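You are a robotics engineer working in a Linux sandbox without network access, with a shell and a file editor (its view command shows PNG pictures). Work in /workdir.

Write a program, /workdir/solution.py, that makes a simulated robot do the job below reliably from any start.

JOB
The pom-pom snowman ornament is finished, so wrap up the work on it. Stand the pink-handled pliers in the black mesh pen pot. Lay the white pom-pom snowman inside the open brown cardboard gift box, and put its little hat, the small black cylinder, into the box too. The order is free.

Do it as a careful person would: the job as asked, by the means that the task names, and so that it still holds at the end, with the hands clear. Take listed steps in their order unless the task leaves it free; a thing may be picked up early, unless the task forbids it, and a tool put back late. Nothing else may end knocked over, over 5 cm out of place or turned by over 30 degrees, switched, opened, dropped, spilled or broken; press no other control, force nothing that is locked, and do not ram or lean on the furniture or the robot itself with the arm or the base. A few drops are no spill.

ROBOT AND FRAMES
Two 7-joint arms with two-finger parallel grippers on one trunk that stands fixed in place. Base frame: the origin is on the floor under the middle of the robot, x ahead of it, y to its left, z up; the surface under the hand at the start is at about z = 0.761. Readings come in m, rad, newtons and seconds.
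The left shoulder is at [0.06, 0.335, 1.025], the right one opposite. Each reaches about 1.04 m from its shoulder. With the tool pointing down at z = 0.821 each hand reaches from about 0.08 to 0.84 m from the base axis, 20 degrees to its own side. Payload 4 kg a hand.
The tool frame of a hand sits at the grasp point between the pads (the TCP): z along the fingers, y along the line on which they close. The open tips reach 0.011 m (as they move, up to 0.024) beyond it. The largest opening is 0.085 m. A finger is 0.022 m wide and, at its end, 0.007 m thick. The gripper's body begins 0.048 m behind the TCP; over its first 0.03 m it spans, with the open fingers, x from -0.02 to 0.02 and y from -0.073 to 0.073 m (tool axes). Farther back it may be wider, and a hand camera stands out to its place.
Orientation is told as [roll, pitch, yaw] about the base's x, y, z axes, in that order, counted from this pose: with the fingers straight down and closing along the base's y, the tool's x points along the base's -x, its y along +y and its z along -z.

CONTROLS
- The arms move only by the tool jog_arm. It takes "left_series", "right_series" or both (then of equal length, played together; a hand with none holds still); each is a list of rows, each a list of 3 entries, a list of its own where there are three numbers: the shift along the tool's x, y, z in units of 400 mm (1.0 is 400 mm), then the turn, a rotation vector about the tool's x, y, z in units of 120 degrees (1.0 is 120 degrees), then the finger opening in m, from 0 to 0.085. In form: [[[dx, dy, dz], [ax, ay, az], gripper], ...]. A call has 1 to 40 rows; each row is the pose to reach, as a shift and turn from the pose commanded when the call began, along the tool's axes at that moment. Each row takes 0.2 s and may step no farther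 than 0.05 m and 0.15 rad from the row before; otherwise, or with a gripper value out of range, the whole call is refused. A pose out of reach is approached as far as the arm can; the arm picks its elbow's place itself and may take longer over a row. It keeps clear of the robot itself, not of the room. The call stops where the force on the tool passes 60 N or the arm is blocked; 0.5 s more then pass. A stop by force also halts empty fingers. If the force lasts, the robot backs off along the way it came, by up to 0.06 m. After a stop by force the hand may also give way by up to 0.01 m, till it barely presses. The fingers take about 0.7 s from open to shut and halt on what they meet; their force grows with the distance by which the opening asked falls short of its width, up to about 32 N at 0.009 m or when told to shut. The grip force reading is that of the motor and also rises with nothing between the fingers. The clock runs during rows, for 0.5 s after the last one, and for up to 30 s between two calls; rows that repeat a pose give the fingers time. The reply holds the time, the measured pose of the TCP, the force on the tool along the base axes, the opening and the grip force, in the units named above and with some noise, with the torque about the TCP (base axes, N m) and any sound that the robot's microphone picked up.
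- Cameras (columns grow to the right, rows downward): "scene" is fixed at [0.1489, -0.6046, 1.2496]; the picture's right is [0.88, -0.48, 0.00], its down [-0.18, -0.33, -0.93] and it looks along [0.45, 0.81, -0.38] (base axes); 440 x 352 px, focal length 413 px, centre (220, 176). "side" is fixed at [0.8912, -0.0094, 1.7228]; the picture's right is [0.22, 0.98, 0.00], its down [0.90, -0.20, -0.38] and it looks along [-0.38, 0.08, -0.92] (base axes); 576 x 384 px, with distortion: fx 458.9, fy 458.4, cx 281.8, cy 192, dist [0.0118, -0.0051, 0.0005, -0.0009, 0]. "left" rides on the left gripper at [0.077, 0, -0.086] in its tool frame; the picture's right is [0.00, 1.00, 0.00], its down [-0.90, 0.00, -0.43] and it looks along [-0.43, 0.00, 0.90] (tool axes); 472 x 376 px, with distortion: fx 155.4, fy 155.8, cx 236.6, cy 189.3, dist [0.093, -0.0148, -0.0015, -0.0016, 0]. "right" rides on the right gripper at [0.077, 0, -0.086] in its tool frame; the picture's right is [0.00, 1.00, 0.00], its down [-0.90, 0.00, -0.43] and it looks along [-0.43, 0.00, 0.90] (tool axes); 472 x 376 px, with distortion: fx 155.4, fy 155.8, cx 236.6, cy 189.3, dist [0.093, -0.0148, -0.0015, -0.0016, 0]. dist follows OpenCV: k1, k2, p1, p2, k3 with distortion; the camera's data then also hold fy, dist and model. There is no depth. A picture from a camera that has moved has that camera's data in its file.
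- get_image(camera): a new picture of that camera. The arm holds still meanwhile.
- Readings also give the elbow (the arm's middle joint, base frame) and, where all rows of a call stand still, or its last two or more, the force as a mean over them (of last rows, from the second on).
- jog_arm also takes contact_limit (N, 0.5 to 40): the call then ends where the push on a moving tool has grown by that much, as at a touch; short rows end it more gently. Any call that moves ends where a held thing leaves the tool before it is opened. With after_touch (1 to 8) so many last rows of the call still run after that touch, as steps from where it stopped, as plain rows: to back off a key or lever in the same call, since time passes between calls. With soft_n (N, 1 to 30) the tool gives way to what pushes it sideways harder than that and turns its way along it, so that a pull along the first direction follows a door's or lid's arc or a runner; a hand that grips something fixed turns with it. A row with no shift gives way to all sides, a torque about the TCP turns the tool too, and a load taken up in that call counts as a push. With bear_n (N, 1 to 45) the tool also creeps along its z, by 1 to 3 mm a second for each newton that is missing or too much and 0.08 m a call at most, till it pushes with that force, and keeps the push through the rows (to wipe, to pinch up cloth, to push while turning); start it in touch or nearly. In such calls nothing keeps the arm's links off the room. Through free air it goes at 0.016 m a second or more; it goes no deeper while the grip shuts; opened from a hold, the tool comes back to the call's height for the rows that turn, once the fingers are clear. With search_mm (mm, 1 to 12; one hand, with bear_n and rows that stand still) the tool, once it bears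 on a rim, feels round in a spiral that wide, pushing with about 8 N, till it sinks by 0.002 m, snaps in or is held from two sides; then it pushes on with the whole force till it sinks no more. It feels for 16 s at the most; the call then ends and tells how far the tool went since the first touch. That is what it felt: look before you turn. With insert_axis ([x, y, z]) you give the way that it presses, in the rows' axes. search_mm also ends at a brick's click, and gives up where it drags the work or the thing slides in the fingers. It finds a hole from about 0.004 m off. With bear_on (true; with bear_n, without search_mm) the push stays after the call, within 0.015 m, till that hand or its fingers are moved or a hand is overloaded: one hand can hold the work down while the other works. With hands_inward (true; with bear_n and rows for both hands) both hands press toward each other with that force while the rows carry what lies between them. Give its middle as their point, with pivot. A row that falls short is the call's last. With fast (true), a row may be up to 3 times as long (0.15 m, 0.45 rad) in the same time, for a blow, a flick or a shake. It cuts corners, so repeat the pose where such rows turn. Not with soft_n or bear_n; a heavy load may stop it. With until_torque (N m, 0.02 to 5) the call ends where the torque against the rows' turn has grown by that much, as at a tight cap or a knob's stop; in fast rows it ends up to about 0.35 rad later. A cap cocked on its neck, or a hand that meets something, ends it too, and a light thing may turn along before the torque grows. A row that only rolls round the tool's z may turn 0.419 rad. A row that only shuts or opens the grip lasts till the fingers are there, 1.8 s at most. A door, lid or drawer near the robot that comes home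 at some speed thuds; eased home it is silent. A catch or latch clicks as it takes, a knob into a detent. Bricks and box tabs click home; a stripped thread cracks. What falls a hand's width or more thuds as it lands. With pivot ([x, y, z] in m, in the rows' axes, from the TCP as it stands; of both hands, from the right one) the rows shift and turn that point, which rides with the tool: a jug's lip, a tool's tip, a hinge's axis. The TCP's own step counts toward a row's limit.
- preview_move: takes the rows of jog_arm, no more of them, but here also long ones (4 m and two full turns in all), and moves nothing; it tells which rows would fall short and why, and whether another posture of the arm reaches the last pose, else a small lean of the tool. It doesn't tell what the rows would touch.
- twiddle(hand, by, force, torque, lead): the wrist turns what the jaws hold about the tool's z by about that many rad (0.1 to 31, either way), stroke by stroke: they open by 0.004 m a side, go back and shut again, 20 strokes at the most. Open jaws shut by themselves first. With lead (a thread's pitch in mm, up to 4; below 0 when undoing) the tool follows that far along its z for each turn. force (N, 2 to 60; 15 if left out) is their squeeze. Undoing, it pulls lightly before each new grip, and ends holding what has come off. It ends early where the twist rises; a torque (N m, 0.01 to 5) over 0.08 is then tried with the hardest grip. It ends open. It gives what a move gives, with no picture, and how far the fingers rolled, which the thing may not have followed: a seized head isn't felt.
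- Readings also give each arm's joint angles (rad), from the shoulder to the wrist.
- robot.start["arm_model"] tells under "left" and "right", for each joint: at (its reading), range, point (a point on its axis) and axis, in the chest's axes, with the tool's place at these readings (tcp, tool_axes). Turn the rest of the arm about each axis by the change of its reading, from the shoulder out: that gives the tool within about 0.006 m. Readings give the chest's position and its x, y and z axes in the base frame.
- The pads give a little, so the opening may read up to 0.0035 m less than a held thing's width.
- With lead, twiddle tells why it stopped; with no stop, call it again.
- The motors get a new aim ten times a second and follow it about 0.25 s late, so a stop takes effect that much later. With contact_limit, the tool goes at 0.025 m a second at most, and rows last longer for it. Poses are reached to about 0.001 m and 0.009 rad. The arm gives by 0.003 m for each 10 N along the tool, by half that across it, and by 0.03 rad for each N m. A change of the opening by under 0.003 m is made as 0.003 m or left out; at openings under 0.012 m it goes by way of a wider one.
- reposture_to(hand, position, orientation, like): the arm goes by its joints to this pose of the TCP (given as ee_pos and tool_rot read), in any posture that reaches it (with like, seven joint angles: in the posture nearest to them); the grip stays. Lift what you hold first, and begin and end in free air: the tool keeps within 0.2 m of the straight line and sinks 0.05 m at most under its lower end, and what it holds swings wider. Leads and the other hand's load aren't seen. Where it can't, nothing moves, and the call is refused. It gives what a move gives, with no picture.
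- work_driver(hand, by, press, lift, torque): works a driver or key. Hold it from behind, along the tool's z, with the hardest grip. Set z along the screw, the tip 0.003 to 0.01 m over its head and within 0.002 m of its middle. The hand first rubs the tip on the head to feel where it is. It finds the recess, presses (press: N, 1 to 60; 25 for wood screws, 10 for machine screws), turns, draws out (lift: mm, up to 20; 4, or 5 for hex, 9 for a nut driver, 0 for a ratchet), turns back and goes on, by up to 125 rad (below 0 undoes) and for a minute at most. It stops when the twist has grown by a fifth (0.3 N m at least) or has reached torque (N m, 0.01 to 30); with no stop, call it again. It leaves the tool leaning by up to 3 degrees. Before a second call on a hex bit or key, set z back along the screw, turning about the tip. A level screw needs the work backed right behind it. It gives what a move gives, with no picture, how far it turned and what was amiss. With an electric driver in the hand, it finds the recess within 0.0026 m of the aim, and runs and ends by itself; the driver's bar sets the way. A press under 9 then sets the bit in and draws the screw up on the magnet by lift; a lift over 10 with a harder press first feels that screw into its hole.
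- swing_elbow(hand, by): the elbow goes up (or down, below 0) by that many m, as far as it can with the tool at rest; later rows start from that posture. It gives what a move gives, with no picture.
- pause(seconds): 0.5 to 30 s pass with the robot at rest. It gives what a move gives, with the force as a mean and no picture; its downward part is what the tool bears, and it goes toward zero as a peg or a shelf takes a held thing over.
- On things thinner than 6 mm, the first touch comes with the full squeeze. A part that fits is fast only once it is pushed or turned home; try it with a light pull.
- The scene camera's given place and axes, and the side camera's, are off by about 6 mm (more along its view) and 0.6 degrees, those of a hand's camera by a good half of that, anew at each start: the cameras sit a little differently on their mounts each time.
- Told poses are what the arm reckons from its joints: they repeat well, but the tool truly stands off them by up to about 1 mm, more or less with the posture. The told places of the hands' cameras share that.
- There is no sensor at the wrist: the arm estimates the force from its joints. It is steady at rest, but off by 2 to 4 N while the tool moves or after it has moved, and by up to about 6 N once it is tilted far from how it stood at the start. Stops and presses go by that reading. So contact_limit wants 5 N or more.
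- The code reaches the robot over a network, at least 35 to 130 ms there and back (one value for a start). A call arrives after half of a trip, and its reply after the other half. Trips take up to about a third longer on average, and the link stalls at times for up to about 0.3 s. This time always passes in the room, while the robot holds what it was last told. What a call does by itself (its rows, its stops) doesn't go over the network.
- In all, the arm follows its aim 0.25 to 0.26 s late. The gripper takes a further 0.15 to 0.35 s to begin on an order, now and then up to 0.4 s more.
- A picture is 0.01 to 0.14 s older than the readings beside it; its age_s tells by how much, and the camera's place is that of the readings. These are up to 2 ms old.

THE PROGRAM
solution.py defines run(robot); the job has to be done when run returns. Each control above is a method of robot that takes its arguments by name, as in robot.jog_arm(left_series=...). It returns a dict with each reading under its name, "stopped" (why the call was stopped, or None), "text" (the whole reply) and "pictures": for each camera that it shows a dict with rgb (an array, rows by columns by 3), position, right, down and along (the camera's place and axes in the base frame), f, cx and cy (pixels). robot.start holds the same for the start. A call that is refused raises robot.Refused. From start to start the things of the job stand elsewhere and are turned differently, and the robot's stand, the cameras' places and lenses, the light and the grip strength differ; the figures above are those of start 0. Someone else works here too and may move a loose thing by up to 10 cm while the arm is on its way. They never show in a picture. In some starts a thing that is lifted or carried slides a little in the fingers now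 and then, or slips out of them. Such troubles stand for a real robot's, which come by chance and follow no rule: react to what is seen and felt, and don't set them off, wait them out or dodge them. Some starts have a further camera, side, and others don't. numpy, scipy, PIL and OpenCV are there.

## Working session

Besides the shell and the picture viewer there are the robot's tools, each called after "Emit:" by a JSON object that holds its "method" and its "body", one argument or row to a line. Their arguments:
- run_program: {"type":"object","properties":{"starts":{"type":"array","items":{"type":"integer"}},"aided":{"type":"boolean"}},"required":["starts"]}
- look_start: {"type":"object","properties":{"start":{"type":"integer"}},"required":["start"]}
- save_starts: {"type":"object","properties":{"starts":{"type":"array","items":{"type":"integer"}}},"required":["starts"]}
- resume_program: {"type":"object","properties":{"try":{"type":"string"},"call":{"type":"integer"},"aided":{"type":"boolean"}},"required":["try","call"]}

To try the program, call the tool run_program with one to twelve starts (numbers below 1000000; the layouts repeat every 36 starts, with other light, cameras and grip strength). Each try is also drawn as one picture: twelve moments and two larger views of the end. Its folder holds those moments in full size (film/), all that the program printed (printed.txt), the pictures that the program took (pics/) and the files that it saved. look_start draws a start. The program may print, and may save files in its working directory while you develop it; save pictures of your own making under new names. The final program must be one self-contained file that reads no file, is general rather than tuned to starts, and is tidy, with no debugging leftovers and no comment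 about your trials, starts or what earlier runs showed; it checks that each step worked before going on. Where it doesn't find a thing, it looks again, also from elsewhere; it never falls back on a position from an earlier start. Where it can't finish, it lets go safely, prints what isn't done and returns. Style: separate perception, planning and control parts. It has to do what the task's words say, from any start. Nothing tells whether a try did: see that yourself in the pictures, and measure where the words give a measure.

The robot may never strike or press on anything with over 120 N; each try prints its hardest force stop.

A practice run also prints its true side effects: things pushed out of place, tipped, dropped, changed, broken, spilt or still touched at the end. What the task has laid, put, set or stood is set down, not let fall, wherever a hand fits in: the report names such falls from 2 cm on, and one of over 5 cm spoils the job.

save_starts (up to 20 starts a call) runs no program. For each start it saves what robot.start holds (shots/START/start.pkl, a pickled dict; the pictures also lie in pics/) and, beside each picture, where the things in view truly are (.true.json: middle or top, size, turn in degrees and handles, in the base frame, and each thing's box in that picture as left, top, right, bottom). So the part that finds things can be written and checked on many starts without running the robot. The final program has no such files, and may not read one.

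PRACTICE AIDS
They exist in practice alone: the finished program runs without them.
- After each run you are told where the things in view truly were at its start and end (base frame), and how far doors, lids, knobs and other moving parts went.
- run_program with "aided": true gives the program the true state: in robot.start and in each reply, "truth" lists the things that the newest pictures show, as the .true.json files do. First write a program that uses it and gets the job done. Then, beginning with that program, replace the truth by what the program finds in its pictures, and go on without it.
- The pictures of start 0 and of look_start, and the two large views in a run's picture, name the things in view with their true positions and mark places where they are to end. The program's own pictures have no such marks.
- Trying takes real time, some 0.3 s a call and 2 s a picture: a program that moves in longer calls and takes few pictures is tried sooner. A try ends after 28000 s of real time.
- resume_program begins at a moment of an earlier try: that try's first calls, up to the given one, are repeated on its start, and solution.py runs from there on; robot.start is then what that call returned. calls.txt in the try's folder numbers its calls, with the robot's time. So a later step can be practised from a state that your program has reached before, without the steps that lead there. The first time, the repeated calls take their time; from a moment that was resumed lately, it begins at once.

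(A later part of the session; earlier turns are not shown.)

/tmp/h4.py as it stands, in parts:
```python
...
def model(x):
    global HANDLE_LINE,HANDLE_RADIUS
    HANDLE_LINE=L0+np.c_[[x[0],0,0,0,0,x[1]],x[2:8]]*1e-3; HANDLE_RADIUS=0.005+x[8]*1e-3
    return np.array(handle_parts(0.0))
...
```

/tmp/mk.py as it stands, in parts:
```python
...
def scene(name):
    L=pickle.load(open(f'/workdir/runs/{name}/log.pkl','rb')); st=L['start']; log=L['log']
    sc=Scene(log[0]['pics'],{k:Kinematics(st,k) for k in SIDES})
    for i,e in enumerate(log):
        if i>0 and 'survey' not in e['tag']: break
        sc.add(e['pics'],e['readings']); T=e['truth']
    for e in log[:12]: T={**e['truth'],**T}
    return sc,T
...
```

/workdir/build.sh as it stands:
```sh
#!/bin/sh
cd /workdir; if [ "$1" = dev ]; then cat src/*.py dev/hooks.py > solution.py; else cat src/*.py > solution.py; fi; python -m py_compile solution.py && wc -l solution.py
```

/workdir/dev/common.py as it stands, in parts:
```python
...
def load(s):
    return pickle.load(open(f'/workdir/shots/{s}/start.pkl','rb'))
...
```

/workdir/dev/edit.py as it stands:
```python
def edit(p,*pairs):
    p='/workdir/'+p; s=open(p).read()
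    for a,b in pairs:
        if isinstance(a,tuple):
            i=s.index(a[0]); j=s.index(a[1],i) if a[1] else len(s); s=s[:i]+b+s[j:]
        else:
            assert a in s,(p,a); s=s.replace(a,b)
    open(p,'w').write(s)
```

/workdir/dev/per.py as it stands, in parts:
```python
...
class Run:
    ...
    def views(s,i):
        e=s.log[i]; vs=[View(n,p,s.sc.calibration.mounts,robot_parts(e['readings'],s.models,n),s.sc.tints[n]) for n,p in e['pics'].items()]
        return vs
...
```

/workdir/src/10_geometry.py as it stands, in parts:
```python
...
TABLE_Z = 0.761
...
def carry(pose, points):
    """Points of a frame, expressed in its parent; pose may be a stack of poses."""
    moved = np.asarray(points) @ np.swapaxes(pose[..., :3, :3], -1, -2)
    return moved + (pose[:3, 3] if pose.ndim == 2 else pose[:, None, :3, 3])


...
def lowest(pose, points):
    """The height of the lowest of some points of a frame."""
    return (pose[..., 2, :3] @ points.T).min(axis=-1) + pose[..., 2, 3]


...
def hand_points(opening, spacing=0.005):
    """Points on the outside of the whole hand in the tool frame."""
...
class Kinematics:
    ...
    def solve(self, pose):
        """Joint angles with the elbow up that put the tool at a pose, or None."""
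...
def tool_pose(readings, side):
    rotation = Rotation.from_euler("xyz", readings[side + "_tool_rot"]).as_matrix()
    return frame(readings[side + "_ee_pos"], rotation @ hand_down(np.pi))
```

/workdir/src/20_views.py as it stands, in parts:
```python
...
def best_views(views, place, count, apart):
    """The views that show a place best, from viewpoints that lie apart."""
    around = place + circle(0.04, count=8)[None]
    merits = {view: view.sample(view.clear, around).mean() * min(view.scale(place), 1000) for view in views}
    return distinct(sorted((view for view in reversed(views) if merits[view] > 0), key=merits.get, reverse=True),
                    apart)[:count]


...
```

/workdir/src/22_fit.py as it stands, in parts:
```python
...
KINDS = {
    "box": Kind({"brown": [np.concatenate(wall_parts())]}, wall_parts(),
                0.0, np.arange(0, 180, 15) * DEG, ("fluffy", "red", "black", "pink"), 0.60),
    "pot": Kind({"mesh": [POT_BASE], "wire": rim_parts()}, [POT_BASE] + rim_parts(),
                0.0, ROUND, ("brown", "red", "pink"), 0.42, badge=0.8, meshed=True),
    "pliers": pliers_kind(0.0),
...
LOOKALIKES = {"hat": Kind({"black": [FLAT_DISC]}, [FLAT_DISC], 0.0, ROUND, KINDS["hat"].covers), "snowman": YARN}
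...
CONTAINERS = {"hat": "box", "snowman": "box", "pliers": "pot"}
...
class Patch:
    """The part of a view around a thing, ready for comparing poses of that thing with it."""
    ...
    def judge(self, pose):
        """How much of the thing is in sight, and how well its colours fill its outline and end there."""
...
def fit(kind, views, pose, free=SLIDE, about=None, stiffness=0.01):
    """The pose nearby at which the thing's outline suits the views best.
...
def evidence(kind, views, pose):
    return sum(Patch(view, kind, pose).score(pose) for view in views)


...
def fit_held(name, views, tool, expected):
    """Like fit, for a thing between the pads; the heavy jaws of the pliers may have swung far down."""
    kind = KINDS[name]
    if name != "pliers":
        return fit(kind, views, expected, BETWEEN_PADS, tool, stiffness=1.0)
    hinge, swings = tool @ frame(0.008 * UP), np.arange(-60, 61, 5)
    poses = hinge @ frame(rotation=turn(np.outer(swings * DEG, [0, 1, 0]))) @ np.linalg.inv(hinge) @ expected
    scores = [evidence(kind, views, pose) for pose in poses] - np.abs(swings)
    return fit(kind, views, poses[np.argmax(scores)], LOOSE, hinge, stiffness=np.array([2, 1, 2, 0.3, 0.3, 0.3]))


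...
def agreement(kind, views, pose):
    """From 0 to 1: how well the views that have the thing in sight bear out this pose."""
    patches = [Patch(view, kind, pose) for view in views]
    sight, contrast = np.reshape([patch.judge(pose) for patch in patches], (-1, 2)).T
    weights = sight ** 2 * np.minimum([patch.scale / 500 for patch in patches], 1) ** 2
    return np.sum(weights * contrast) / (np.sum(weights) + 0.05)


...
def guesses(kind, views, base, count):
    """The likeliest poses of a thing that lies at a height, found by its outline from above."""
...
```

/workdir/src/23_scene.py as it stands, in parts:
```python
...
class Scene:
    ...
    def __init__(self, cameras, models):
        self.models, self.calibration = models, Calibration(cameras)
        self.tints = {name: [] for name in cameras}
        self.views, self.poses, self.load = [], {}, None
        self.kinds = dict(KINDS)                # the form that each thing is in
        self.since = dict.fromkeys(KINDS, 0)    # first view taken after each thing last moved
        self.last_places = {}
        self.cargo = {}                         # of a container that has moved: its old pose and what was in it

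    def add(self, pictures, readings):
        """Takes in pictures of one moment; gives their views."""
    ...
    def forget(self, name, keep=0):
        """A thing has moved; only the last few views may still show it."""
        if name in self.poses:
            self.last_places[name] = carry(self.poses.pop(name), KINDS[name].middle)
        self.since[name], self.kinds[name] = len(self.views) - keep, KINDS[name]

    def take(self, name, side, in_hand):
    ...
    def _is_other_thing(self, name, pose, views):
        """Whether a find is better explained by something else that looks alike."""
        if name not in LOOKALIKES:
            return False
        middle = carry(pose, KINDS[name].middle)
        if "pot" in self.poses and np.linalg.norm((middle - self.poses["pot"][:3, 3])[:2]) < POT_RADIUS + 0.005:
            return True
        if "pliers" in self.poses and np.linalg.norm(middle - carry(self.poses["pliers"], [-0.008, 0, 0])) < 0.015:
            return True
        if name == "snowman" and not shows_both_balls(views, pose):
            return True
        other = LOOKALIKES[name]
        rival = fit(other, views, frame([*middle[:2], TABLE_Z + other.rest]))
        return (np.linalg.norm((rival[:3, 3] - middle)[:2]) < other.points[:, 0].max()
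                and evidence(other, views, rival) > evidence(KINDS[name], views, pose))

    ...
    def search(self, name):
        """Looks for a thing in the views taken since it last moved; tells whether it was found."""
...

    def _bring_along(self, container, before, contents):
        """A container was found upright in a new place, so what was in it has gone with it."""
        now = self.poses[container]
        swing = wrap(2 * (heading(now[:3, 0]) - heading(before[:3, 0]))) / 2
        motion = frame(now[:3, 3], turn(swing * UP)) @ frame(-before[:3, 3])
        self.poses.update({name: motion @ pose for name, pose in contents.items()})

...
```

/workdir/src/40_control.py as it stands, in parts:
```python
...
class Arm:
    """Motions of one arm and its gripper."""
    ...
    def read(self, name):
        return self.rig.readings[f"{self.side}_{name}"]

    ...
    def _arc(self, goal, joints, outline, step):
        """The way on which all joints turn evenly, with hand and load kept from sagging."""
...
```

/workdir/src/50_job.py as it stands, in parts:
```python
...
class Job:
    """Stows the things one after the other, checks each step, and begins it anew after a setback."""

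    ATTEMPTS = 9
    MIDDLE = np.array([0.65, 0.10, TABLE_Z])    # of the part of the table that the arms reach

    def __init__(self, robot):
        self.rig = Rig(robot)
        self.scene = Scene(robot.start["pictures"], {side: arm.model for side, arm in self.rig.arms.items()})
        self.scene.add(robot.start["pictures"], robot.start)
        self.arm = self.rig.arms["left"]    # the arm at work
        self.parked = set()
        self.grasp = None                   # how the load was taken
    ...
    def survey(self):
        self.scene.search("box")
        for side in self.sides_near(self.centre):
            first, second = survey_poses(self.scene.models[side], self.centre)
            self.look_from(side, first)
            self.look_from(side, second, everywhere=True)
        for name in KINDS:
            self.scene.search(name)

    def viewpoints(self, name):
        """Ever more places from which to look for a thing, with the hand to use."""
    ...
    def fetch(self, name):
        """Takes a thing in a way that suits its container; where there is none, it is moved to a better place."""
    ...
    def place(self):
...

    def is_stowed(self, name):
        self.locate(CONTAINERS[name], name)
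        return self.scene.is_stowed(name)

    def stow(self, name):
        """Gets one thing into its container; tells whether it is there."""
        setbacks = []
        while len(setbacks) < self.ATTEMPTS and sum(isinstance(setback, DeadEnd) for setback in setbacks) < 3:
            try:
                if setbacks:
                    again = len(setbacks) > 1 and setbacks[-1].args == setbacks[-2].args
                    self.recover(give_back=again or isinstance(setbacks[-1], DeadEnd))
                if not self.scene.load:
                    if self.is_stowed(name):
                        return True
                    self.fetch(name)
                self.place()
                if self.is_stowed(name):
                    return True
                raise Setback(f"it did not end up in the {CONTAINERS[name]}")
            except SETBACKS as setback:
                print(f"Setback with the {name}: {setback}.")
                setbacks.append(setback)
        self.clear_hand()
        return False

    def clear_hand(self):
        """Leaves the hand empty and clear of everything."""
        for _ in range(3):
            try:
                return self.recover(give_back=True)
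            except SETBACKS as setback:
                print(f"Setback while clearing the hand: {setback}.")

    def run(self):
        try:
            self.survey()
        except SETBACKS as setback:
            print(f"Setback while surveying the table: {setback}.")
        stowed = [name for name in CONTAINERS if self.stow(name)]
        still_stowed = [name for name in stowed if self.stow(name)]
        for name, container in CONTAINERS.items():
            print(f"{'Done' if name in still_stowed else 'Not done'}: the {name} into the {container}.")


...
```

```bash
cd /workdir && cat dev/hooks.py; ls runs/*/log.pkl | wc -l; grep -l "search hat [0-9]* views" runs/02*/calls.log | wc -l; df -h /workdir | tail -1
```

```text
# ---- development only ----
import pickle as _pk, copy as _copy, time as _time, traceback as _tb, sys as _sys
import faulthandler as _fh, resource as _rs; _FH=open('fault.log','w'); _fh.enable(_FH); _ST=open('log.stream','wb')
_LOG=[]; _TRUTH={}; _F=open('calls.log','w'); _STATE={'t':0}
_NAMES={'box':'gift box','pot':'pen pot','pliers':'cutting pliers','snowman':'pom-pom snowman','hat':'toy hat crown'}
def _w(*a): print(*a,file=_F,flush=True)
def _r(a,n=0): return np.round(np.array(a,float),n).tolist() if n else np.rint(np.array(a,float)).astype(int).tolist()
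def _note(reply):
    for t in reply.get('truth') or []:
        if ('top' in t and t['name']=='gift box') or t['name']=='pipe cleaner': continue
        _TRUTH[t['name']]={k:v for k,v in t.items() if k!='box'}
def _who():
    return '/'.join(f.name for f in _tb.extract_stack() if f.name in('survey','locate','pick','place','recover','lay_down','use','rise','let_go'))
_call=Rig.call
def _logged(self,control,**a):
    r=_call(self,control,**a); _note(r)
    if control!='get_image':
        h=a.get('hand') or ('left' if 'left_series' in a else 'right'); _STATE['t']=r['t']
        _w('%.0f'%r['t'],_who(),h[0],len(a.get(h+'_series',[])),'G' if 'contact_limit' in a else '',_r(np.array(r[h+'_ee_pos'])*1e3),_r(np.array(r[h+'_tool_rot'])/DEG),'q',_r(r[h+'_joint angles'],1),'F',_r(r[h+'_ft_force']),'w',r[h+'_grip_width'],r[h+'_grasp_force'],r['stopped'] or '',' '.join(l for l in r['text'].split('\n') if 'sound' in l or 'heard' in l or 'short' in l))
    return r
Rig.call=_logged
_add=Scene.add
def _logged_add(self,pictures,readings):
    e=dict(pics={k:dict(v) for k,v in pictures.items()},readings={k:v for k,v in readings.items() if k not in('pictures','truth','text','arm_model')},truth=dict(_TRUTH),tag=_who(),t=_STATE['t'],
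           poses=dict(self.poses),load=self.load and dict(vars(self.load)),since=dict(self.since))
    _LOG.append(0); _pk.dump(e,_ST); _ST.flush(); v=_add(self,pictures,readings); s=''
    if self.load:
        d=self.load.in_hand@np.linalg.inv(e['load']['in_hand'])
        k=KINDS[self.load.name]; vs=[View(n,p,self.calibration.mounts,robot_parts(readings,self.models,n),list(self.tints[n])) for n,p in pictures.items() if n==self.load.side]
        P=tool_pose(readings,self.load.side); s='load %s seen %s merit %.2f slid %.0f d%s %s'%(self.load.name,not self.load.astray,agreement(k,vs,P@self.load.in_hand),1e3*displacement(k,self.load.in_hand,e['load']['in_hand']),_r((self.load.in_hand-e['load']['in_hand'])[:3,3]*1e3),_r(turn_vector(d[:3,:3])/DEG))
    _w('   look',len(_LOG)-1,list(pictures),s); _FH.write('%d %d\n'%(len(_LOG)-1,_rs.getrusage(0).ru_maxrss//1024)); _FH.flush(); return v
Scene.add=_logged_add
_confirm=Scene.confirm
def _logged_confirm(self,name,views):
    b=self.poses[name]; s=self.sight(name,views); ok=_confirm(self,name,views); k=self.kinds[name]
    if not ok:
        n=fit(k,views,b); _w('      UNCONFIRMED',name,'sight %.2f agree %.2f shift %.0f'%(s,agreement(k,views,n),1e3*displacement(k,b,n)))
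    return ok
Scene.confirm=_logged_confirm
_search=Scene.search
def _logged_search(self,name):
    ok=_search(self,name); t=_TRUTH.get(_NAMES[name],{}).get('centre',[0,0,0]); p=self.poses.get(name)
    _w('      search',name,len(self.views)-self.since[name],'views',(_r(carry(p,KINDS[name].middle)*1e3),'tilt',_r(np.arccos(np.clip(p[2,2],-1,1))/DEG),'agree %.2f'%agreement(IN_POT[0] if name=='pliers' and self.is_stowed(name) else self.kinds[name],self._best_views(name,p),p),*(['spread',_r(self.kinds[name].spread/DEG)] if self.kinds[name].spread else []),'stowed' if self.is_stowed(name) else '') if ok else 'NOT FOUND','true',_r(np.array(t)*1e3)); return ok
Scene.search=_logged_search
_plan=plan_grasp
def plan_grasp(scene,name,*a):
    t=_time.process_time(); g=_plan(scene,name,*a)
    _w('      plan',name,g and (g.side,_r(g.grip.ready*1e3),'tilt',_r(np.arccos(min(1,-g.tool(scene.poses[name])[2,2]))/DEG)),'%.1fs'%(_time.process_time()-t)); return g
_run=run; SETBACKS=Setback
def run(robot):
    _note(robot.start); _pk.dump({k:v for k,v in robot.start.items() if k!='pictures'},_ST); pass
    try: _run(robot)
    finally:
        print('t %.0f looks %d cpu %.0f mem %d'%(_STATE['t'],len(_LOG),_time.process_time(),_rs.getrusage(0).ru_maxrss//1024))
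123
49
/dev/vda        252G  8.5G   73G  11% /
```

```bash
cd /workdir && cat > dev/newcomer.py <<'E'
exec(open('/workdir/dev/per.py').read())
import re,os
runs=sorted(os.path.basename(os.path.dirname(p)) for p in glob.glob('/workdir/runs/0[12]*/log.pkl'))
runs=runs[int(sys.argv[1])::2]
for name in runs:
    cases=[]; look=0
    for l in open(f'/workdir/runs/{name}/calls.log'):
        if m:=re.match(r'\s+look (\d+)',l): look=int(m[1])
        if (m:=re.match(r'\s+search (hat|snowman) (\d+) views (.*) true \[(.*)\]',l)) and 'stowed' not in l and look>5:
            if not any(c[0]==m[1] for c in cases): cases.append((m[1],look,int(m[2]),np.array(eval('['+m[4]+']'))/1e3))
    if not cases: continue
    try: r=Run(name,1)
    except Exception as e: print(name,e); continue
    n=max(i for i,e in enumerate(r.log) if 'survey' in e['tag'])+1
    for e in r.log[1:n]: r.sc.add(e['pics'],e['readings'])
    first=list(r.sc.views)
    for thing,look,count,true in cases:
        if look<n: continue
        k=KINDS[thing]; views=[]; i=look
        while len(views)<count and i>0: views=r.views(i)+views; i-=1
        r.sc.poses={a:b for a,b in r.log[look]['poses'].items() if a!=thing}
        p0=next((e['poses'][thing] for e in r.log if thing in e['poses']),None)
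        print(name,thing,look,len(views),'first %.2f'%agreement(k,best_views(first,p0[:3,3],8,0.04),p0))
        for g in guesses(k,views,TABLE_Z,5):
            near=best_views(views,carry(g,k.middle),10,0.04)
            if not near: continue
            p=fit(k,near,g); a=agreement(k,near,p); mid=carry(p,k.middle)
            if a<0.85*k.enough: continue
            early=best_views(first,mid,8,0.04); pa=[Patch(v,k,p) for v in early]
            sight=max([q.judge(p)[0]*(q.scale>250) for q in pa]+[0])
            print('    ','TRUE ' if np.linalg.norm((mid-true)[:2])<0.02 else 'false','now %.2f'%a,'before %.2f'%agreement(k,early,p),'refit %.2f'%agreement(k,early,fit(k,early,p)),'sight %.2f'%sight,'from first %.0f'%(1e3*np.linalg.norm(mid-carry(p0,k.middle))),'other',r.sc._is_other_thing(thing,p,near),flush=True)
E
(python dev/newcomer.py 0 > /tmp/n0.txt 2>&1 & python dev/newcomer.py 1 > /tmp/n1.txt 2>&1; wait); cat /tmp/n0.txt /tmp/n1.txt | cut -c1-110
```

```text
010_start13 hat 6 1 first 0.75
     false now 0.48 before 0.36 refit 0.48 sight 0.99 from first 67 other True
     false now 0.45 before 0.21 refit 0.57 sight 0.78 from first 105 other False
010_start13 snowman 7 3 first 0.73
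     TRUE  now 0.52 before 0.43 refit 0.73 sight 0.72 from first 13 other True
     false now 0.37 before 0.18 refit 0.17 sight 0.99 from first 273 other True
     false now 0.42 before 0.19 refit 0.17 sight 0.99 from first 273 other True
     TRUE  now 0.54 before 0.36 refit 0.46 sight 0.94 from first 10 other True
     false now 0.35 before 0.18 refit 0.17 sight 0.99 from first 280 other True
010_start18 hat 10 3 first 0.76
     TRUE  now 0.83 before -0.00 refit 0.23 sight 1.00 from first 94 other False
     false now 0.54 before 0.48 refit 0.35 sight 0.30 from first 153 other True
010_start18 snowman 11 1 first 0.79
     TRUE  now 0.62 before 0.72 refit 0.79 sight 0.79 from first 3 other False
     false now 0.48 before 0.07 refit 0.35 sight 0.99 from first 436 other False
     false now 0.45 before 0.08 refit 0.32 sight 0.99 from first 440 other True
     TRUE  now 0.47 before 0.47 refit 0.47 sight 0.90 from first 4 other False
011_start2 snowman 75 3 first 0.78
     TRUE  now 0.80 before 0.77 refit 0.78 sight 0.85 from first 1 other False
     TRUE  now 0.50 before 0.45 refit 0.46 sight 0.94 from first 3 other False
     TRUE  now 0.80 before 0.77 refit 0.78 sight 0.85 from first 1 other False
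     false now 0.44 before 0.15 refit 0.53 sight 0.74 from first 474 other True
014_start4 hat 9 3 first 0.67
     TRUE  now 0.88 before -0.11 refit -0.03 sight 1.00 from first 33 other False
     false now 0.84 before 0.78 refit 0.78 sight 1.00 from first 665 other False
     false now 0.56 before 0.51 refit 0.51 sight 0.99 from first 485 other False
     false now 0.46 before 0.35 refit 0.35 sight 1.00 from first 438 other False
     false now 0.54 before 0.46 refit 0.64 sight 0.97 from first 94 other False
014_start7 hat 8 1 first 0.82
015_start17 hat 11 3 first 0.73
     false now 0.78 before 0.79 refit 0.78 sight 1.00 from first 746 other True
     TRUE  now 0.62 before 0.01 refit 0.73 sight 1.00 from first 41 other False
     false now 0.55 before 0.49 refit 0.51 sight 0.99 from first 568 other False
     false now 0.43 before 0.35 refit 0.35 sight 1.00 from first 522 other False
015_start22 hat 6 1 first 0.75
     TRUE  now 0.78 before 0.01 refit 0.02 sight 1.00 from first 88 other False
     false now 0.48 before 0.16 refit 0.03 sight 1.00 from first 178 other True
     false now 0.58 before 0.08 refit 0.01 sight 1.00 from first 145 other False
015_start22 snowman 13 3 first 0.73
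     TRUE  now 0.72 before 0.70 refit 0.68 sight 0.81 from first 19 other False
     TRUE  now 0.48 before 0.49 refit 0.48 sight 0.92 from first 19 other False
     false now 0.46 before 0.45 refit 0.45 sight 0.67 from first 455 other True
     false now 0.42 before 0.42 refit 0.42 sight 0.66 from first 455 other True
     false now 0.34 before 0.33 refit 0.33 sight 0.98 from first 268 other True
016_start30 hat 8 1 first 0.82
     TRUE  now 0.66 before 0.00 refit 0.04 sight 1.00 from first 92 other True
019_start111 hat 10 3 first 0.80
     TRUE  now 0.80 before -0.12 refit 0.81 sight 1.00 from first 29 other False
     false now 0.59 before 0.55 refit 0.55 sight 0.98 from first 608 other True
     false now 0.52 before 0.41 refit 0.40 sight 1.00 from first 558 other False
     false now 0.60 before 0.65 refit 0.64 sight 1.00 from first 790 other True
020_start130 hat 6 1 first 0.82
     TRUE  now 0.83 before 0.00 refit 0.82 sight 1.00 from first 61 other False
     TRUE  now 0.82 before -0.00 refit 0.81 sight 1.00 from first 59 other False
021_start131 hat 9 3 first 0.83
     TRUE  now 0.81 before -0.01 refit -0.06 sight 1.00 from first 97 other False
021_start171 hat 6 1 first 0.68
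     TRUE  now 0.84 before -0.03 refit 0.07 sight 1.00 from first 49 other False
     false now 0.77 before -0.01 refit 0.10 sight 0.39 from first 113 other False
023_start183 hat 8 1 first 0.86
     TRUE  now 0.49 before 0.00 refit -0.00 sight 1.00 from first 75 other True
023_start185 snowman 26 3 first 0.65
     false now 0.45 before 0.46 refit 0.53 sight 0.65 from first 459 other True
     false now 0.38 before 0.00 refit 0.00 sight 0.09 from first 95 other True
     false now 0.41 before 0.45 refit 0.48 sight 0.64 from first 459 other True
023_start187 hat 10 3 first 0.82
     TRUE  now 0.76 before 0.00 refit -0.00 sight 1.00 from first 151 other False
     false now 0.66 before 0.60 refit 0.61 sight 1.00 from first 791 other True
029_start193 hat 7 3 first 0.77
     TRUE  now 0.65 before 0.00 refit 0.24 sight 1.00 from first 59 other True
     false now 0.53 before 0.42 refit 0.43 sight 1.00 from first 342 other False
     false now 0.57 before 0.56 refit 0.55 sight 1.00 from first 389 other False
010_start14 snowman 8 1 first 0.72
     TRUE  now 0.73 before 0.54 refit 0.72 sight 0.75 from first 13 other True
     TRUE  now 0.33 before 0.41 refit 0.42 sight 0.92 from first 9 other True
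     TRUE  now 0.73 before 0.52 refit 0.72 sight 0.77 from first 13 other True
     false now 0.58 before 0.18 refit 0.42 sight 0.99 from first 47 other True
010_start14 hat 15 3 first 0.79
     TRUE  now 0.92 before 0.00 refit 0.14 sight 0.01 from first 200 other True
     false now 0.69 before 0.66 refit 0.67 sight 1.00 from first 638 other True
010_start34 snowman 16 16 first 0.75
     TRUE  now 0.81 before 0.75 refit 0.76 sight 0.83 from first 6 other False
     TRUE  now 0.51 before 0.45 refit 0.46 sight 0.93 from first 8 other False
     false now 0.32 before 0.18 refit 0.17 sight 0.99 from first 791 other True
     false now 0.52 before 0.52 refit 0.58 sight 0.56 from first 448 other True
011_start18 hat 9 3 first 0.76
     TRUE  now 0.83 before -0.05 refit -0.00 sight 1.00 from first 38 other False
     false now 0.53 before 0.48 refit 0.41 sight 0.29 from first 155 other True
014_start2 hat 8 1 first 0.72
     TRUE  now 0.71 before -0.02 refit 0.00 sight 1.00 from first 57 other False
015_start16 hat 6 1 first 0.77
015_start9 snowman 19 1 first 0.57
018_start114 hat 8 1 first 0.79
019_start142 hat 8 1 first 0.80
     TRUE  now 0.81 before 0.02 refit 0.03 sight 1.00 from first 71 other False
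020_start123 hat 8 1 first 0.75
     TRUE  now 0.83 before 0.00 refit -0.03 sight 1.00 from first 73 other False
021_start153 hat 8 1 first 0.72
     TRUE  now 0.63 before 0.00 refit 0.15 sight 1.00 from first 78 other False
023_start176 hat 8 1 first 0.81
     TRUE  now 0.79 before -0.00 refit 0.15 sight 1.00 from first 95 other False
     false now 0.55 before 0.21 refit 0.02 sight 1.00 from first 102 other True
023_start186 hat 8 1 first 0.76
029_start196 hat 6 3 first 0.82
     TRUE  now 0.82 before 0.00 refit 0.00 sight 1.00 from first 75 other False
029_start198 hat 9 3 first 0.72
     TRUE  now 0.74 before 0.00 refit 0.00 sight 1.00 from first 75 other False
     false now 0.70 before 0.69 refit 0.70 sight 1.00 from first 678 other True
```

```bash
cd /workdir && cat > /tmp/e.py <<'E'
import sys; sys.path.insert(0,'/workdir/dev')
from edit import edit
edit('src/23_scene.py',
('''        self.last_places = {}
''','''        self.first_views = []                   # of the table before anything on it was touched
        self.first_places, self.last_places = {}, {}
'''),
('''        if name in self.poses:
            self.last_places[name] = carry(self.poses.pop(name), KINDS[name].middle)
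        self.since[name], self.kinds[name] = len(self.views) - keep, KINDS[name]
''','''        kind = KINDS[name]
        if name in self.poses:
            pose = self.poses.pop(name)
            self.last_places[name] = carry(pose, kind.middle)
            if name not in self.first_places and self._first_agreement(kind, pose) > 1.2 * kind.enough:
                self.first_places[name] = self.last_places[name]
        self.since[name], self.kinds[name] = len(self.views) - keep, kind
'''),
('''    def is_stowed(self, name):
''','''    def _first_agreement(self, kind, pose):
        return agreement(kind, best_views(self.first_views, carry(pose, kind.middle), 8, 0.04), pose)

    def is_stowed(self, name):
'''),
('''        middle = carry(pose, KINDS[name].middle)
        if "pot" in self.poses and''','''        kind, other = KINDS[name], LOOKALIKES[name]
        middle = carry(pose, kind.middle)
        if "pot" in self.poses and'''),
('''        other = LOOKALIKES[name]
        rival =''','''        if np.linalg.norm(middle - self.first_places.get(name, middle)) > np.ptp(kind.points, axis=0).max():
            there_all_along = self._first_agreement(kind, pose) / kind.enough
            if there_all_along > 0.6 or (name == "hat" and there_all_along < 0.2):
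                return there_all_along > 0.6
        rival ='''),
('''evidence(other, views, rival) > evidence(KINDS[name], views, pose))''','''evidence(other, views, rival) > evidence(kind, views, pose))'''),
('''    def _bring_along(''','''    def take_stock(self):
        """Looks for all things in the views of the untouched table, and keeps these views for comparison."""
        self.first_views = list(self.views)
        for name in KINDS:
            self.search(name)

    def _bring_along('''),
)
edit('src/50_job.py',
('''        for name in KINDS:
            self.scene.search(name)

    def viewpoints''','''        self.scene.take_stock()

    def viewpoints'''),
('''        stowed = [name for name in CONTAINERS if self.stow(name)]
        still_stowed = [name for name in stowed if self.stow(name)]
        for name, container in CONTAINERS.items():
            print(f"{'Done' if name in still_stowed else 'Not done'}: the {name} into the {container}.")
''','''        for name in self.ROUNDS * list(CONTAINERS):
            self.stow(name)
        for name, container in CONTAINERS.items():
            print(f"{'Done' if self.scene.is_stowed(name) else 'Not done'}: the {name} into the {container}.")
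'''),
('''    ATTEMPTS = 9
''','''    ROUNDS, ATTEMPTS = 2, 8
'''),
('''        """Gets one thing into its container; tells whether it is there."""''','''        """Gets one thing into its container, unless it is there already."""'''),
('''                    if self.is_stowed(name):
                        return True
                    self.fetch(name)
                self.place()
                if self.is_stowed(name):
                    return True
''','''                    if self.is_stowed(name):
                        return
                    self.fetch(name)
                self.place()
                if self.is_stowed(name):
                    return
'''),
('''        self.clear_hand()
        return False
''','''        self.clear_hand()
'''),
)
E
python /tmp/e.py && ./build.sh dev && grep -n "" runs/029_start198/calls.log | sed -n '/plan pliers/,$p' | cut -c1-230; cat runs/029_start198/printed.txt
```

```text
1993 solution.py
96:      plan pliers ('left', 70, 'tilt', 7) 1.2s
97:160 pick/use r 20  [380, -480, 1340] [0, 35, 156] q [0.0, -0.3, 0.3, 1.3, 0.2, 1.5, -0.1] F [0, -1, -1] w 0.0584 0.1  
98:164 pick l 16  [778, 287, 940] [0, 7, -139] q [0.1, 1.1, 0.2, 0.3, -0.1, 1.6, -0.8] F [1, -1, -1] w 0.0704 0.1  
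99:   look 32 ['left'] 
100:      plan pliers ('left', 70, 'tilt', 7) 1.2s
101:167 pick l 2  [789, 283, 899] [0, 7, -139] q [0.1, 1.2, 0.2, 0.3, -0.1, 1.6, -0.8] F [1, -2, -1] w 0.0704 0.1  
102:   look 33 ['left'] 
103:169 pick l 3  [798, 282, 842] [0, 7, -139] q [0.1, 1.2, 0.2, 0.4, -0.1, 1.4, -0.8] F [1, -3, -1] w 0.0704 0.0  
104:   look 34 ['left'] 
105:170 pick l 1  [797, 282, 835] [0, 7, -140] q [0.1, 1.3, 0.2, 0.4, -0.1, 1.5, -0.8] F [0, -4, 0] w 0.0704 0.0  
106:173 pick l 3 G [797, 281, 782] [0, 7, -139] q [0.1, 1.3, 0.2, 0.5, -0.1, 1.3, -0.8] F [-1, -2, 1] w 0.0704 0.1  
107:   look 35 ['left'] 
108:174 pick l 1  [798, 281, 782] [0, 7, -139] q [0.1, 1.3, 0.2, 0.5, -0.1, 1.3, -0.8] F [-1, -3, 2] w 0.054 31.8  
109:177 pick/rise l 7  [788, 282, 904] [0, 7, -139] q [0.1, 1.2, 0.2, 0.3, -0.1, 1.6, -0.8] F [1, -1, -3] w 0.054 31.1  
110:   look 36 ['left'] load pliers seen True merit 0.71 slid 0 d[0, 0, 0] [0, 0, 0]
111:181 place l 10  [890, -9, 969] [0, 40, 160] q [0.4, 1.1, 0.0, 0.4, -0.0, 0.9, -0.0] F [1, -2, -1] w 0.054 31.6  
112:   look 37 ['left', 'scene', 'side'] load pliers seen True merit 0.71 slid 0 d[0, 0, 0] [0, 0, 0]
113:185 place l 7  [1003, -49, 995] [1, 85, 161] q [0.4, 1.3, 0.1, 0.6, -0.1, -0.2, 0.0] F [2, -7, 0] w 0.054 31.6  
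114:186 recover/rise l 1  [1004, -50, 1003] [2, 85, 162] q [0.4, 1.3, 0.1, 0.5, -0.1, -0.2, 0.0] F [2, -8, -3] w 0.054 31.7  
115:   look 38 ['left', 'scene', 'side'] load pliers seen True merit 0.69 slid 0 d[0, 0, 0] [0, 0, 0]
116:190 place l 7  [892, -9, 974] [0, 41, 160] q [0.4, 1.1, 0.1, 0.4, -0.1, 0.9, -0.0] F [1, -5, 0] w 0.054 31.6  
117:   look 39 ['left', 'scene', 'side'] load pliers seen True merit 0.72 slid 0 d[0, 0, 0] [0, 0, 0]
118:      UNCONFIRMED pot sight 1.00 agree 0.75 shift 11
119:      search pot 3 views ([987, -41, 810], 'tilt', 0, 'agree 0.75', '') true [988, -43, 810]
120:   look 40 ['left', 'scene', 'side'] load pliers seen True merit 0.72 slid 0 d[0, 0, 0] [0, 0, 0]
121:195 place l 1  [881, -1, 974] [0, 40, 160] q [0.4, 1.1, 0.1, 0.5, -0.1, 0.9, -0.0] F [1, -4, -1] w 0.054 31.6  
122:   look 41 ['left', 'scene', 'side'] load pliers seen True merit 0.72 slid 0 d[0, 0, 0] [0, 0, 0]
123:200 place l 7  [994, -45, 1001] [-1, 86, 159] q [0.4, 1.3, -0.1, 0.6, -0.2, -0.3, 0.2] F [2, -7, -1] w 0.054 32.0  
124:   look 42 ['left', 'scene', 'side'] load pliers seen True merit 0.70 slid 0 d[0, 0, 0] [0, 0, 0]
125:202 place l 1  [995, -43, 990] [3, 86, 163] q [0.4, 1.3, -0.1, 0.6, -0.1, -0.3, 0.2] F [0, -7, -1] w 0.054 31.8  
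126:   look 43 ['left'] load pliers seen True merit 0.71 slid 0 d[0, 0, 0] [0, 0, 0]
127:203 place l 1  [994, -45, 990] [2, 86, 162] q [0.4, 1.3, -0.1, 0.6, -0.1, -0.3, 0.2] F [1, -7, 0] w 0.054 31.6  
128:205 place l 2 G [994, -44, 955] [-3, 86, 157] q [0.4, 1.4, -0.1, 0.6, -0.1, -0.4, 0.2] F [0, -8, -2] w 0.054 32.2  
129:   look 44 ['left', 'scene', 'side'] load pliers seen True merit 0.72 slid 0 d[0, 0, 0] [0, 0, 0]
130:210 place l 4 G [994, -44, 885] [-3, 86, 157] q [0.4, 1.5, -0.1, 0.6, -0.1, -0.4, 0.2] F [2, -8, -1] w 0.054 31.4  
131:   look 45 ['left', 'scene', 'side'] load pliers seen True merit 0.72 slid 0 d[0, 0, 0] [0, 0, 0]
132:212 place/let_go l 1  [994, -44, 886] [-3, 86, 157] q [0.4, 1.5, -0.1, 0.6, -0.1, -0.4, 0.2] F [2, -7, 0] w 0.072 0.0  
133:214 place l 7  [900, -10, 892] [-3, 86, 157] q [0.4, 1.3, -0.1, 1.2, -0.1, -0.8, 0.1] F [1, -9, 0] w 0.072 0.1  
134:215 place/rise l 2  [900, -10, 918] [-2, 86, 158] q [0.4, 1.2, -0.1, 1.2, -0.1, -0.8, 0.1] F [2, -7, 0] w 0.072 0.1  
135:   look 46 ['left', 'scene', 'side'] 
136:      search pliers 3 views ([1005, -48, 838], 'tilt', 99, 'agree 0.78', 'stowed') true [1003, -59, 843]
Setback with the hat: the right hand did not get through (stopped in row 6 (right hand): the held thing left the tool; the commanded pose is now the measured one).
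Setback with the pliers: the left hand did not get through (out of reach).
Setback with the pliers: the cameras show the pot out of place.
Done: the hat into the box.
Done: the snowman into the box.
Done: the pliers into the pot.
t 215 looks 47 cpu 68 mem 242
```

```bash
cd /workdir && cat src/40_control.py; sed -n '/^class Kinematics/,$p' src/10_geometry.py
```

```text
# ======================================================================================
# Control
# ======================================================================================

class Setback(Exception):
    """A step did not go as planned; the scene has to be looked at anew."""


class DeadEnd(Setback):
    """The same step cannot simply be tried again."""


class Rig:
    """The robot, its two arms and its latest readings."""

    def __init__(self, robot):
        self.robot, self.readings = robot, robot.start
        self.arms = {side: Arm(self, side) for side in SIDES}
        self.fixed_cameras = [name for name in robot.start["pictures"] if name not in SIDES]

    def call(self, control, **arguments):
        try:
            reply = getattr(self.robot, control)(**arguments)
        except self.robot.Refused as refusal:
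            raise Setback(f"{control} was refused ({refusal})") from refusal
        if "left_ee_pos" in reply:
            self.readings = reply
        return reply

    def picture(self, camera):
        return self.call("get_image", camera=camera)["pictures"][camera]


class Arm:
    """Motions of one arm and its gripper."""

    ROWS_A_CALL = 40
    TOUCH_FORCE = 6.0
    DRAG_FORCE = 10.0
    HOLD_FORCE = 0.8

    def __init__(self, rig, side):
        self.rig, self.side = rig, side
        self.model = Kinematics(rig.readings, side)
        self.opening = FULL_OPENING

    def read(self, name):
        return self.rig.readings[f"{self.side}_{name}"]

    @property
    def pose(self):
        return tool_pose(self.rig.readings, self.side)

    def _series(self, path):
        inverse = np.linalg.inv(self.pose)
        steps = [inverse @ pose for pose in path]
        return {self.side + "_series": [
            [(step[:3, 3] / 0.4).tolist(), (turn_vector(step[:3, :3]) / (120 * DEG)).tolist(),
             float(self.opening)] for step in steps]}

    def _follow(self, path, **options):
        """Runs along closely spaced poses; tells why it stopped early, if it did."""
        while path:
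            here = self.pose
            leg = list(itertools.takewhile(lambda pose: gap_between(here, pose)[1] < 3.0,
                                           path[:self.ROWS_A_CALL]))
            if not leg:
                return "the hand is far from its path"
            stopped = self.rig.call("jog_arm", **self._series(leg), **options)["stopped"]
            if stopped:
                return stopped
            path = path[len(leg):]
        return None

    def _line(self, goal, step):
        start = self.pose
        distance, angle = gap_between(start, goal)
        swing = turn_vector(start[:3, :3].T @ goal[:3, :3])
        count = int(max(1, np.ceil(distance / step), np.ceil(angle / (3 * step))))
        return [frame(start[:3, 3] + t * (goal[:3, 3] - start[:3, 3]), start[:3, :3] @ turn(t * swing))
                for t in np.arange(1, count + 1) / count]

    def _arc(self, goal, joints, outline, step):
        """The way on which all joints turn evenly, with hand and load kept from sagging."""
        start, now = self.pose, np.array(self.read("joint angles"))
        shares = np.linspace(0, 1, 201)
        poses = [self.model.chain(now + t * (joints - now))[0] for t in shares]
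        first, last = start[:3, 3] - poses[0][:3, 3], goal[:3, 3] - poses[-1][:3, 3]
        floor = min(lowest(start, outline), lowest(goal, outline))
        poses = [over(self.model, shifted(pose, first + t * (last - first)), outline, floor)
                 for t, pose in zip(shares, poses)]
        gaps = np.array([gap_between(a, b) for a, b in zip(poses, poses[1:])])
        progress = np.cumsum(np.maximum(gaps[:, 0] / step, gaps[:, 1] / (3 * step)))
        marks = np.linspace(0, progress[-1], int(np.ceil(progress[-1])) + 1)[1:-1]
        return [poses[i] for i in np.searchsorted(progress, marks) + 1] + [goal]

    def near(self, goal, distance=0.006, angle=2 * DEG):
        off, turned = gap_between(self.pose, goal)
        return off < distance and turned < angle

    def move(self, goal, step=0.03):
        """A straight move through free air."""
        stopped = self._follow(self._line(goal, step))
        if stopped or not self.near(goal):
            raise Setback(f"the {self.side} hand did not get through ({stopped or 'out of reach'})")

    def feel(self, goal):
        """A slow straight move that ends at a touch; tells how far short of the goal it ended."""
        self._follow(self._line(goal, 0.02), contact_limit=self.TOUCH_FORCE)
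        return gap_between(self.pose, goal)[0]

    def drag(self, shift):
        """A slow straight move with the fingertips bearing on what is under them."""
        self._follow(self._line(shifted(self.pose, shift), 0.008), bear_n=self.DRAG_FORCE)

    def travel(self, goal, outline, step=0.04):
        """A long move through free air, to the arm's usual posture for the goal."""
        joints = self.model.solve(goal)
        if joints is None:
            raise Setback(f"the {self.side} arm cannot reach its goal")
        stopped = self._follow(self._arc(goal, joints, outline, step))
        if stopped or not self.near(goal):
            raise Setback(f"the {self.side} hand did not get through ({stopped or 'out of reach'})")

    def grip(self, opening):
        self.opening = opening
        self._follow([self.pose])

    def is_empty(self):
        """Whether nothing is between the fingers; if they feel nothing, they close further to make sure."""
        if not self.holds():
            self.grip(self.opening / 2)
        return not self.holds()

    def holds(self, widths=(0, FULL_OPENING)):
        """Whether the fingers press on something about this wide."""
        return self.read("grasp_force") > self.HOLD_FORCE and widths[0] < self.read("grip_width") < widths[1]



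class Kinematics:
    """One arm's joints, from the model that the robot tells at the start."""

    STRETCH = 0.728     # farthest comfortable distance from the shoulder to the wrist

    def __init__(self, start, side):
        model = start["arm_model"][side]
        chest = frame(start["chest position"], np.array(start["chest axes"]).T)
        self.rest, self.limits = np.array(model["at"]), np.array(model["range"])
        self.points = carry(chest, model["point"])
        self.axes = np.array(model["axis"]) @ chest[:3, :3].T
        self.axes /= np.linalg.norm(self.axes, axis=1, keepdims=True)
        tool_axes = Rotation.from_matrix(np.array(model["tool_axes"]).T).as_matrix()
        self.tool = chest @ frame(model["tcp"], tool_axes)
        self.shoulder = self.points[1]
        self.hand_length = (self.tool[:3, 3] - self.points[5]) @ self.tool[:3, 2]
        self.upper_arm, self.forearm = np.linalg.norm(np.diff(self.points[1::2], axis=0), axis=1)
        self.spin = self.axes[0, 2]

    def chain(self, joints):
        """The tool pose, and each joint's point and axis."""
        rotation, shift = np.eye(3), np.zeros(3)
        points, axes = np.empty((7, 3)), np.empty((7, 3))
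        for i, step in enumerate(turn(self.axes * (joints - self.rest)[:, None])):
            points[i], axes[i] = rotation @ self.points[i] + shift, rotation @ self.axes[i]
            rotation = rotation @ step
            shift = points[i] - rotation @ self.points[i]
        return frame(shift, rotation) @ self.tool, points, axes

    def wrist(self, poses):
        """The wrist's place as seen from the shoulder."""
        return poses[..., :3, 3] - self.hand_length * poses[..., :3, 2] - self.shoulder

    def stretch(self, poses):
        return np.linalg.norm(self.wrist(poses), axis=-1)

    def within_reach(self, pose):
        """The pose, drawn in level toward the shoulder as far as the arm needs."""
        wrist = self.wrist(pose)
        excess = np.hypot(*wrist[:2]) - np.sqrt(max(self.STRETCH ** 2 - wrist[2] ** 2, 0))
        return shifted(pose, -max(excess, 0) * level(heading(wrist)))

    def wrist_angles(self, poses):
        """The last three joints' angles when the elbow stands straight over the line from shoulder to wrist."""
        wrist = self.wrist(poses)
        stretch = np.linalg.norm(wrist, axis=-1, keepdims=True)
        dip = np.arccos(np.clip((self.forearm ** 2 + stretch ** 2 - self.upper_arm ** 2)
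                                / (2 * self.forearm * stretch), -1, 1))
        normal = level(heading(wrist) + np.pi / 2)
        forearm = (np.cos(dip) * wrist + np.sin(dip) * np.cross(normal, wrist)) / stretch
        hinge = np.cross(forearm, poses[..., :3, 2])
        hinge *= np.where(dot(hinge, normal) < 0, -1, 1)[..., None] / np.linalg.norm(hinge, axis=-1, keepdims=True)
        return (np.arctan2(dot(np.cross(normal, hinge), forearm), dot(normal, hinge)),
                np.arctan2(dot(np.cross(forearm, poses[..., :3, 2]), hinge), dot(forearm, poses[..., :3, 2])),
                np.arctan2(dot(poses[..., :3, 0], hinge), -dot(poses[..., :3, 1], hinge)))

    def solve(self, pose):
        """Joint angles with the elbow up that put the tool at a pose, or None."""
        if self.stretch(pose) > self.STRETCH + 0.004:
            return None
        wrist = self.wrist(pose)
        bend = 2 * np.arccos(min(np.linalg.norm(wrist) / (self.upper_arm + self.forearm), 0.99))
        slope = np.arctan2(np.hypot(wrist[0], wrist[1]), wrist[2]) - 0.43 * bend
        twist, flex, roll = self.wrist_angles(pose)
        joints = np.array([self.spin * heading(wrist), slope, 0, bend, -self.spin * twist, flex, self.spin * roll])
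        for _ in range(60):
            tool, points, axes = self.chain(joints)
            error = np.r_[pose[:3, 3] - tool[:3, 3], 0.3 * turn_vector(pose[:3, :3] @ tool[:3, :3].T)]
            if np.linalg.norm(error) < 5e-4:
                return joints if abs(joints[2]) < 0.5 else None
            jacobian = np.r_[np.cross(axes, tool[:3, 3] - points).T, 0.3 * axes.T]
            step = jacobian.T @ np.linalg.solve(jacobian @ jacobian.T + 1e-4 * np.eye(6), error)
            joints = np.clip(joints + step * min(1, 0.3 / np.abs(step).max()),
                             self.limits[:, 0] + 0.08, self.limits[:, 1] - 0.08)
        return None


def tool_pose(readings, side):
    rotation = Rotation.from_euler("xyz", readings[side + "_tool_rot"]).as_matrix()
    return frame(readings[side + "_ee_pos"], rotation @ hand_down(np.pi))
```

```bash
cd /workdir && cat > /tmp/a.py <<'E'
import pickle,numpy as np
for n in ('029_start198','029_start199','023_start177'):
    L=pickle.load(open(f'/workdir/runs/{n}/log.pkl','rb'))['log']; last=None
    print(n)
    for i,e in enumerate(L):
        t=np.round(np.array(e['truth'].get('pen pot',{}).get('centre',[0,0,0]))*1e3); p=e['poses'].get('pot'); p=None if p is None else np.round(p[:2,3]*1e3)
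        s=(str(t),str(p))
        if s!=last: print('  ',i,e['tag'],*s)
        last=s
E
python /tmp/a.py
```

```text
029_start198
   0  [998. -49. 810.] None
   5 pick [998. -49. 810.] [996. -47.]
   10 pick [998. -49. 810.] [997. -47.]
   39 place [988. -43. 810.] [997. -47.]
   40 recover [988. -43. 810.] [987. -41.]
029_start199
   0  [935. 121. 810.] None
   5 pick [935. 121. 810.] [932. 120.]
   11 place [935. 121. 810.] [933. 119.]
   16 pick [935. 121. 810.] [933. 120.]
   39 recover [935. 121. 810.] [943. 115.]
   41 recover [935. 121. 810.] [936. 121.]
   49 place [935. 121. 810.] [936. 120.]
   50 place [935. 121. 810.] [935. 121.]
023_start177
   0  [ 993. -129.  810.] None
   5 pick [ 993. -129.  810.] [ 990. -128.]
   11 place [ 993. -129.  810.] [ 988. -127.]
   16 pick [ 993. -129.  810.] [ 988. -128.]
   22 place [ 993. -129.  810.] [ 988. -129.]
   23 place [ 993. -129.  810.] [ 988. -128.]
   28 pick [ 993. -129.  810.] [ 989. -127.]
   30 pick [ 993. -129.  810.] [ 988. -126.]
   33 recover [ 993. -129.  810.] [ 997. -130.]
   36 place [ 993. -129.  810.] [ 992. -129.]
   38 place [ 993. -129.  810.] [ 991. -129.]
   39 place [ 993. -128.  810.] [ 991. -129.]
```

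```bash
cd /workdir && sed -n 1,19p src/00_head.py; sed -n 1,120p src/10_geometry.py | grep -n "SAFE_Z\|POT_\|TABLE_Z" ; grep -n "jog_arm" runs/029_start198/calls.txt | sed -n '1,2p' | cut -c1-300; cat > /tmp/a.py <<'E'
exec(open('/workdir/dev/per.py').read())
exec(open('/workdir/src/40_control.py').read())
r=Run('029_start198',1)
class R: pass
for a,b in ((37,38),(38,39)):
    rig=R(); rig.readings={**r.start,**r.log[a]['readings']}
    arm=Arm(rig,'left'); goal=tool_pose(r.log[b]['readings'],'left'); load=r.log[a]['load']
    outline=np.r_[hand_points(0.036,0.012),carry(load['in_hand'],KINDS['pliers'].points)]
    j=arm.model.solve(goal); print(np.round(j,2).tolist(), arm.read('joint angles'))
    for p in arm._arc(goal,j,outline,0.04):
        q=arm.model.solve(p)
        print(p[:3,3]*1e3,'tip',(p@load['in_hand'])[:3,3]*1e3,'low %.0f'%(1e3*lowest(p,outline)),None if q is None else np.round(q,2).tolist())
E
python /tmp/a.py
```

```text
"""Wrap up the snowman ornament: hat and snowman into the gift box, pliers into the pen pot.

Parts: geometry (frames, shapes, kinematics), perception (pictures to poses),
planning (poses to grasps and set-downs), control (motions) and the job itself.
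All poses are 4 x 4 matrices in the base frame, lengths in m, angles in rad.
"""
import copy
import functools
import itertools
import zlib
from dataclasses import dataclass, replace

import cv2
import numpy as np
from scipy import optimize
from scipy.spatial.transform import Rotation

cv2.setNumThreads(1)

5:TABLE_Z = 0.761
6:SAFE_Z = TABLE_Z + 0.120    # over everything that stands on the table
14:POT_RADIUS, POT_HEIGHT, POT_FLOOR = 0.040, 0.098, 0.004     # frame: middle of the underside
1:1 6.8 s jog_arm
2:2 8.4 s jog_arm
[0.39, 1.34, -0.03, 0.54, -0.19, -0.23, 0.21] [0.405, 1.148, 0.045, 0.389, -0.007, 0.909, -0.047]
[914.6 -27.4 971.9] tip [837.7   2.5 884.9] low 883 [0.4, 1.17, -0.01, 0.4, 0.01, 0.76, -0.02]
[937.2 -43.  980.7] tip [870.5 -16.2 884.6] low 883 [0.39, 1.2, -0.01, 0.4, -0.02, 0.61, 0.01]
[956.4 -53.8 987.9] tip [900.1 -31.2 884.4] low 883 [0.39, 1.22, -0.01, 0.42, -0.04, 0.46, 0.04]
[973.2 -60.4 993.9] tip [928.4 -42.7 884.1] low 883 [0.39, 1.24, -0.02, 0.45, -0.06, 0.29, 0.07]
[986.9 -61.8 998.4] tip [953.9 -49.3 883.8] low 883 [0.39, 1.27, -0.03, 0.49, -0.05, 0.12, 0.06]
[ 997.3  -58.1 1001.3] tip [976.5 -50.7 883.5] low 883 [0.38, 1.3, -0.05, 0.52, -0.32, -0.06, 0.36]
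[1003.8  -49.6 1002.7] tip [995.1 -46.7 883.1] low 883 [0.39, 1.34, -0.03, 0.54, -0.19, -0.23, 0.21]
[0.4, 1.14, -0.0, 0.42, 0.05, 0.88, -0.07] [0.422, 1.333, 0.124, 0.546, -0.143, -0.223, 0.012]
[ 998.6  -52.7 1001.2] tip [977.1 -45.7 883.5] low 883 [0.38, 1.3, -0.09, 0.52, -0.76, -0.08, 0.83]
[989.8 -52.8 998.4] tip [956.3 -41.5 883.8] low 883 [0.39, 1.27, -0.01, 0.49, 0.25, 0.12, -0.26]
[976.7 -49.9 994. ] tip [931.4 -34.  884.1] low 883 [0.4, 1.24, -0.01, 0.47, 0.09, 0.28, -0.1]
[960.6 -44.1 988.4] tip [904.5 -23.9 884.4] low 883 [0.4, 1.21, -0.01, 0.45, 0.05, 0.44, -0.07]
[940.5 -35.1 981.3] tip [873.9 -10.8 884.6] low 883 [0.4, 1.19, -0.01, 0.43, 0.05, 0.59, -0.06]
[917.2 -23.2 973. ] tip [840.8   4.6 884.8] low 883 [0.4, 1.16, -0.01, 0.43, 0.05, 0.73, -0.06]
[891.7  -9.3 974. ] tip [806.9  21.4 895. ] low 893 [0.4, 1.14, -0.0, 0.42, 0.05, 0.88, -0.07]
```

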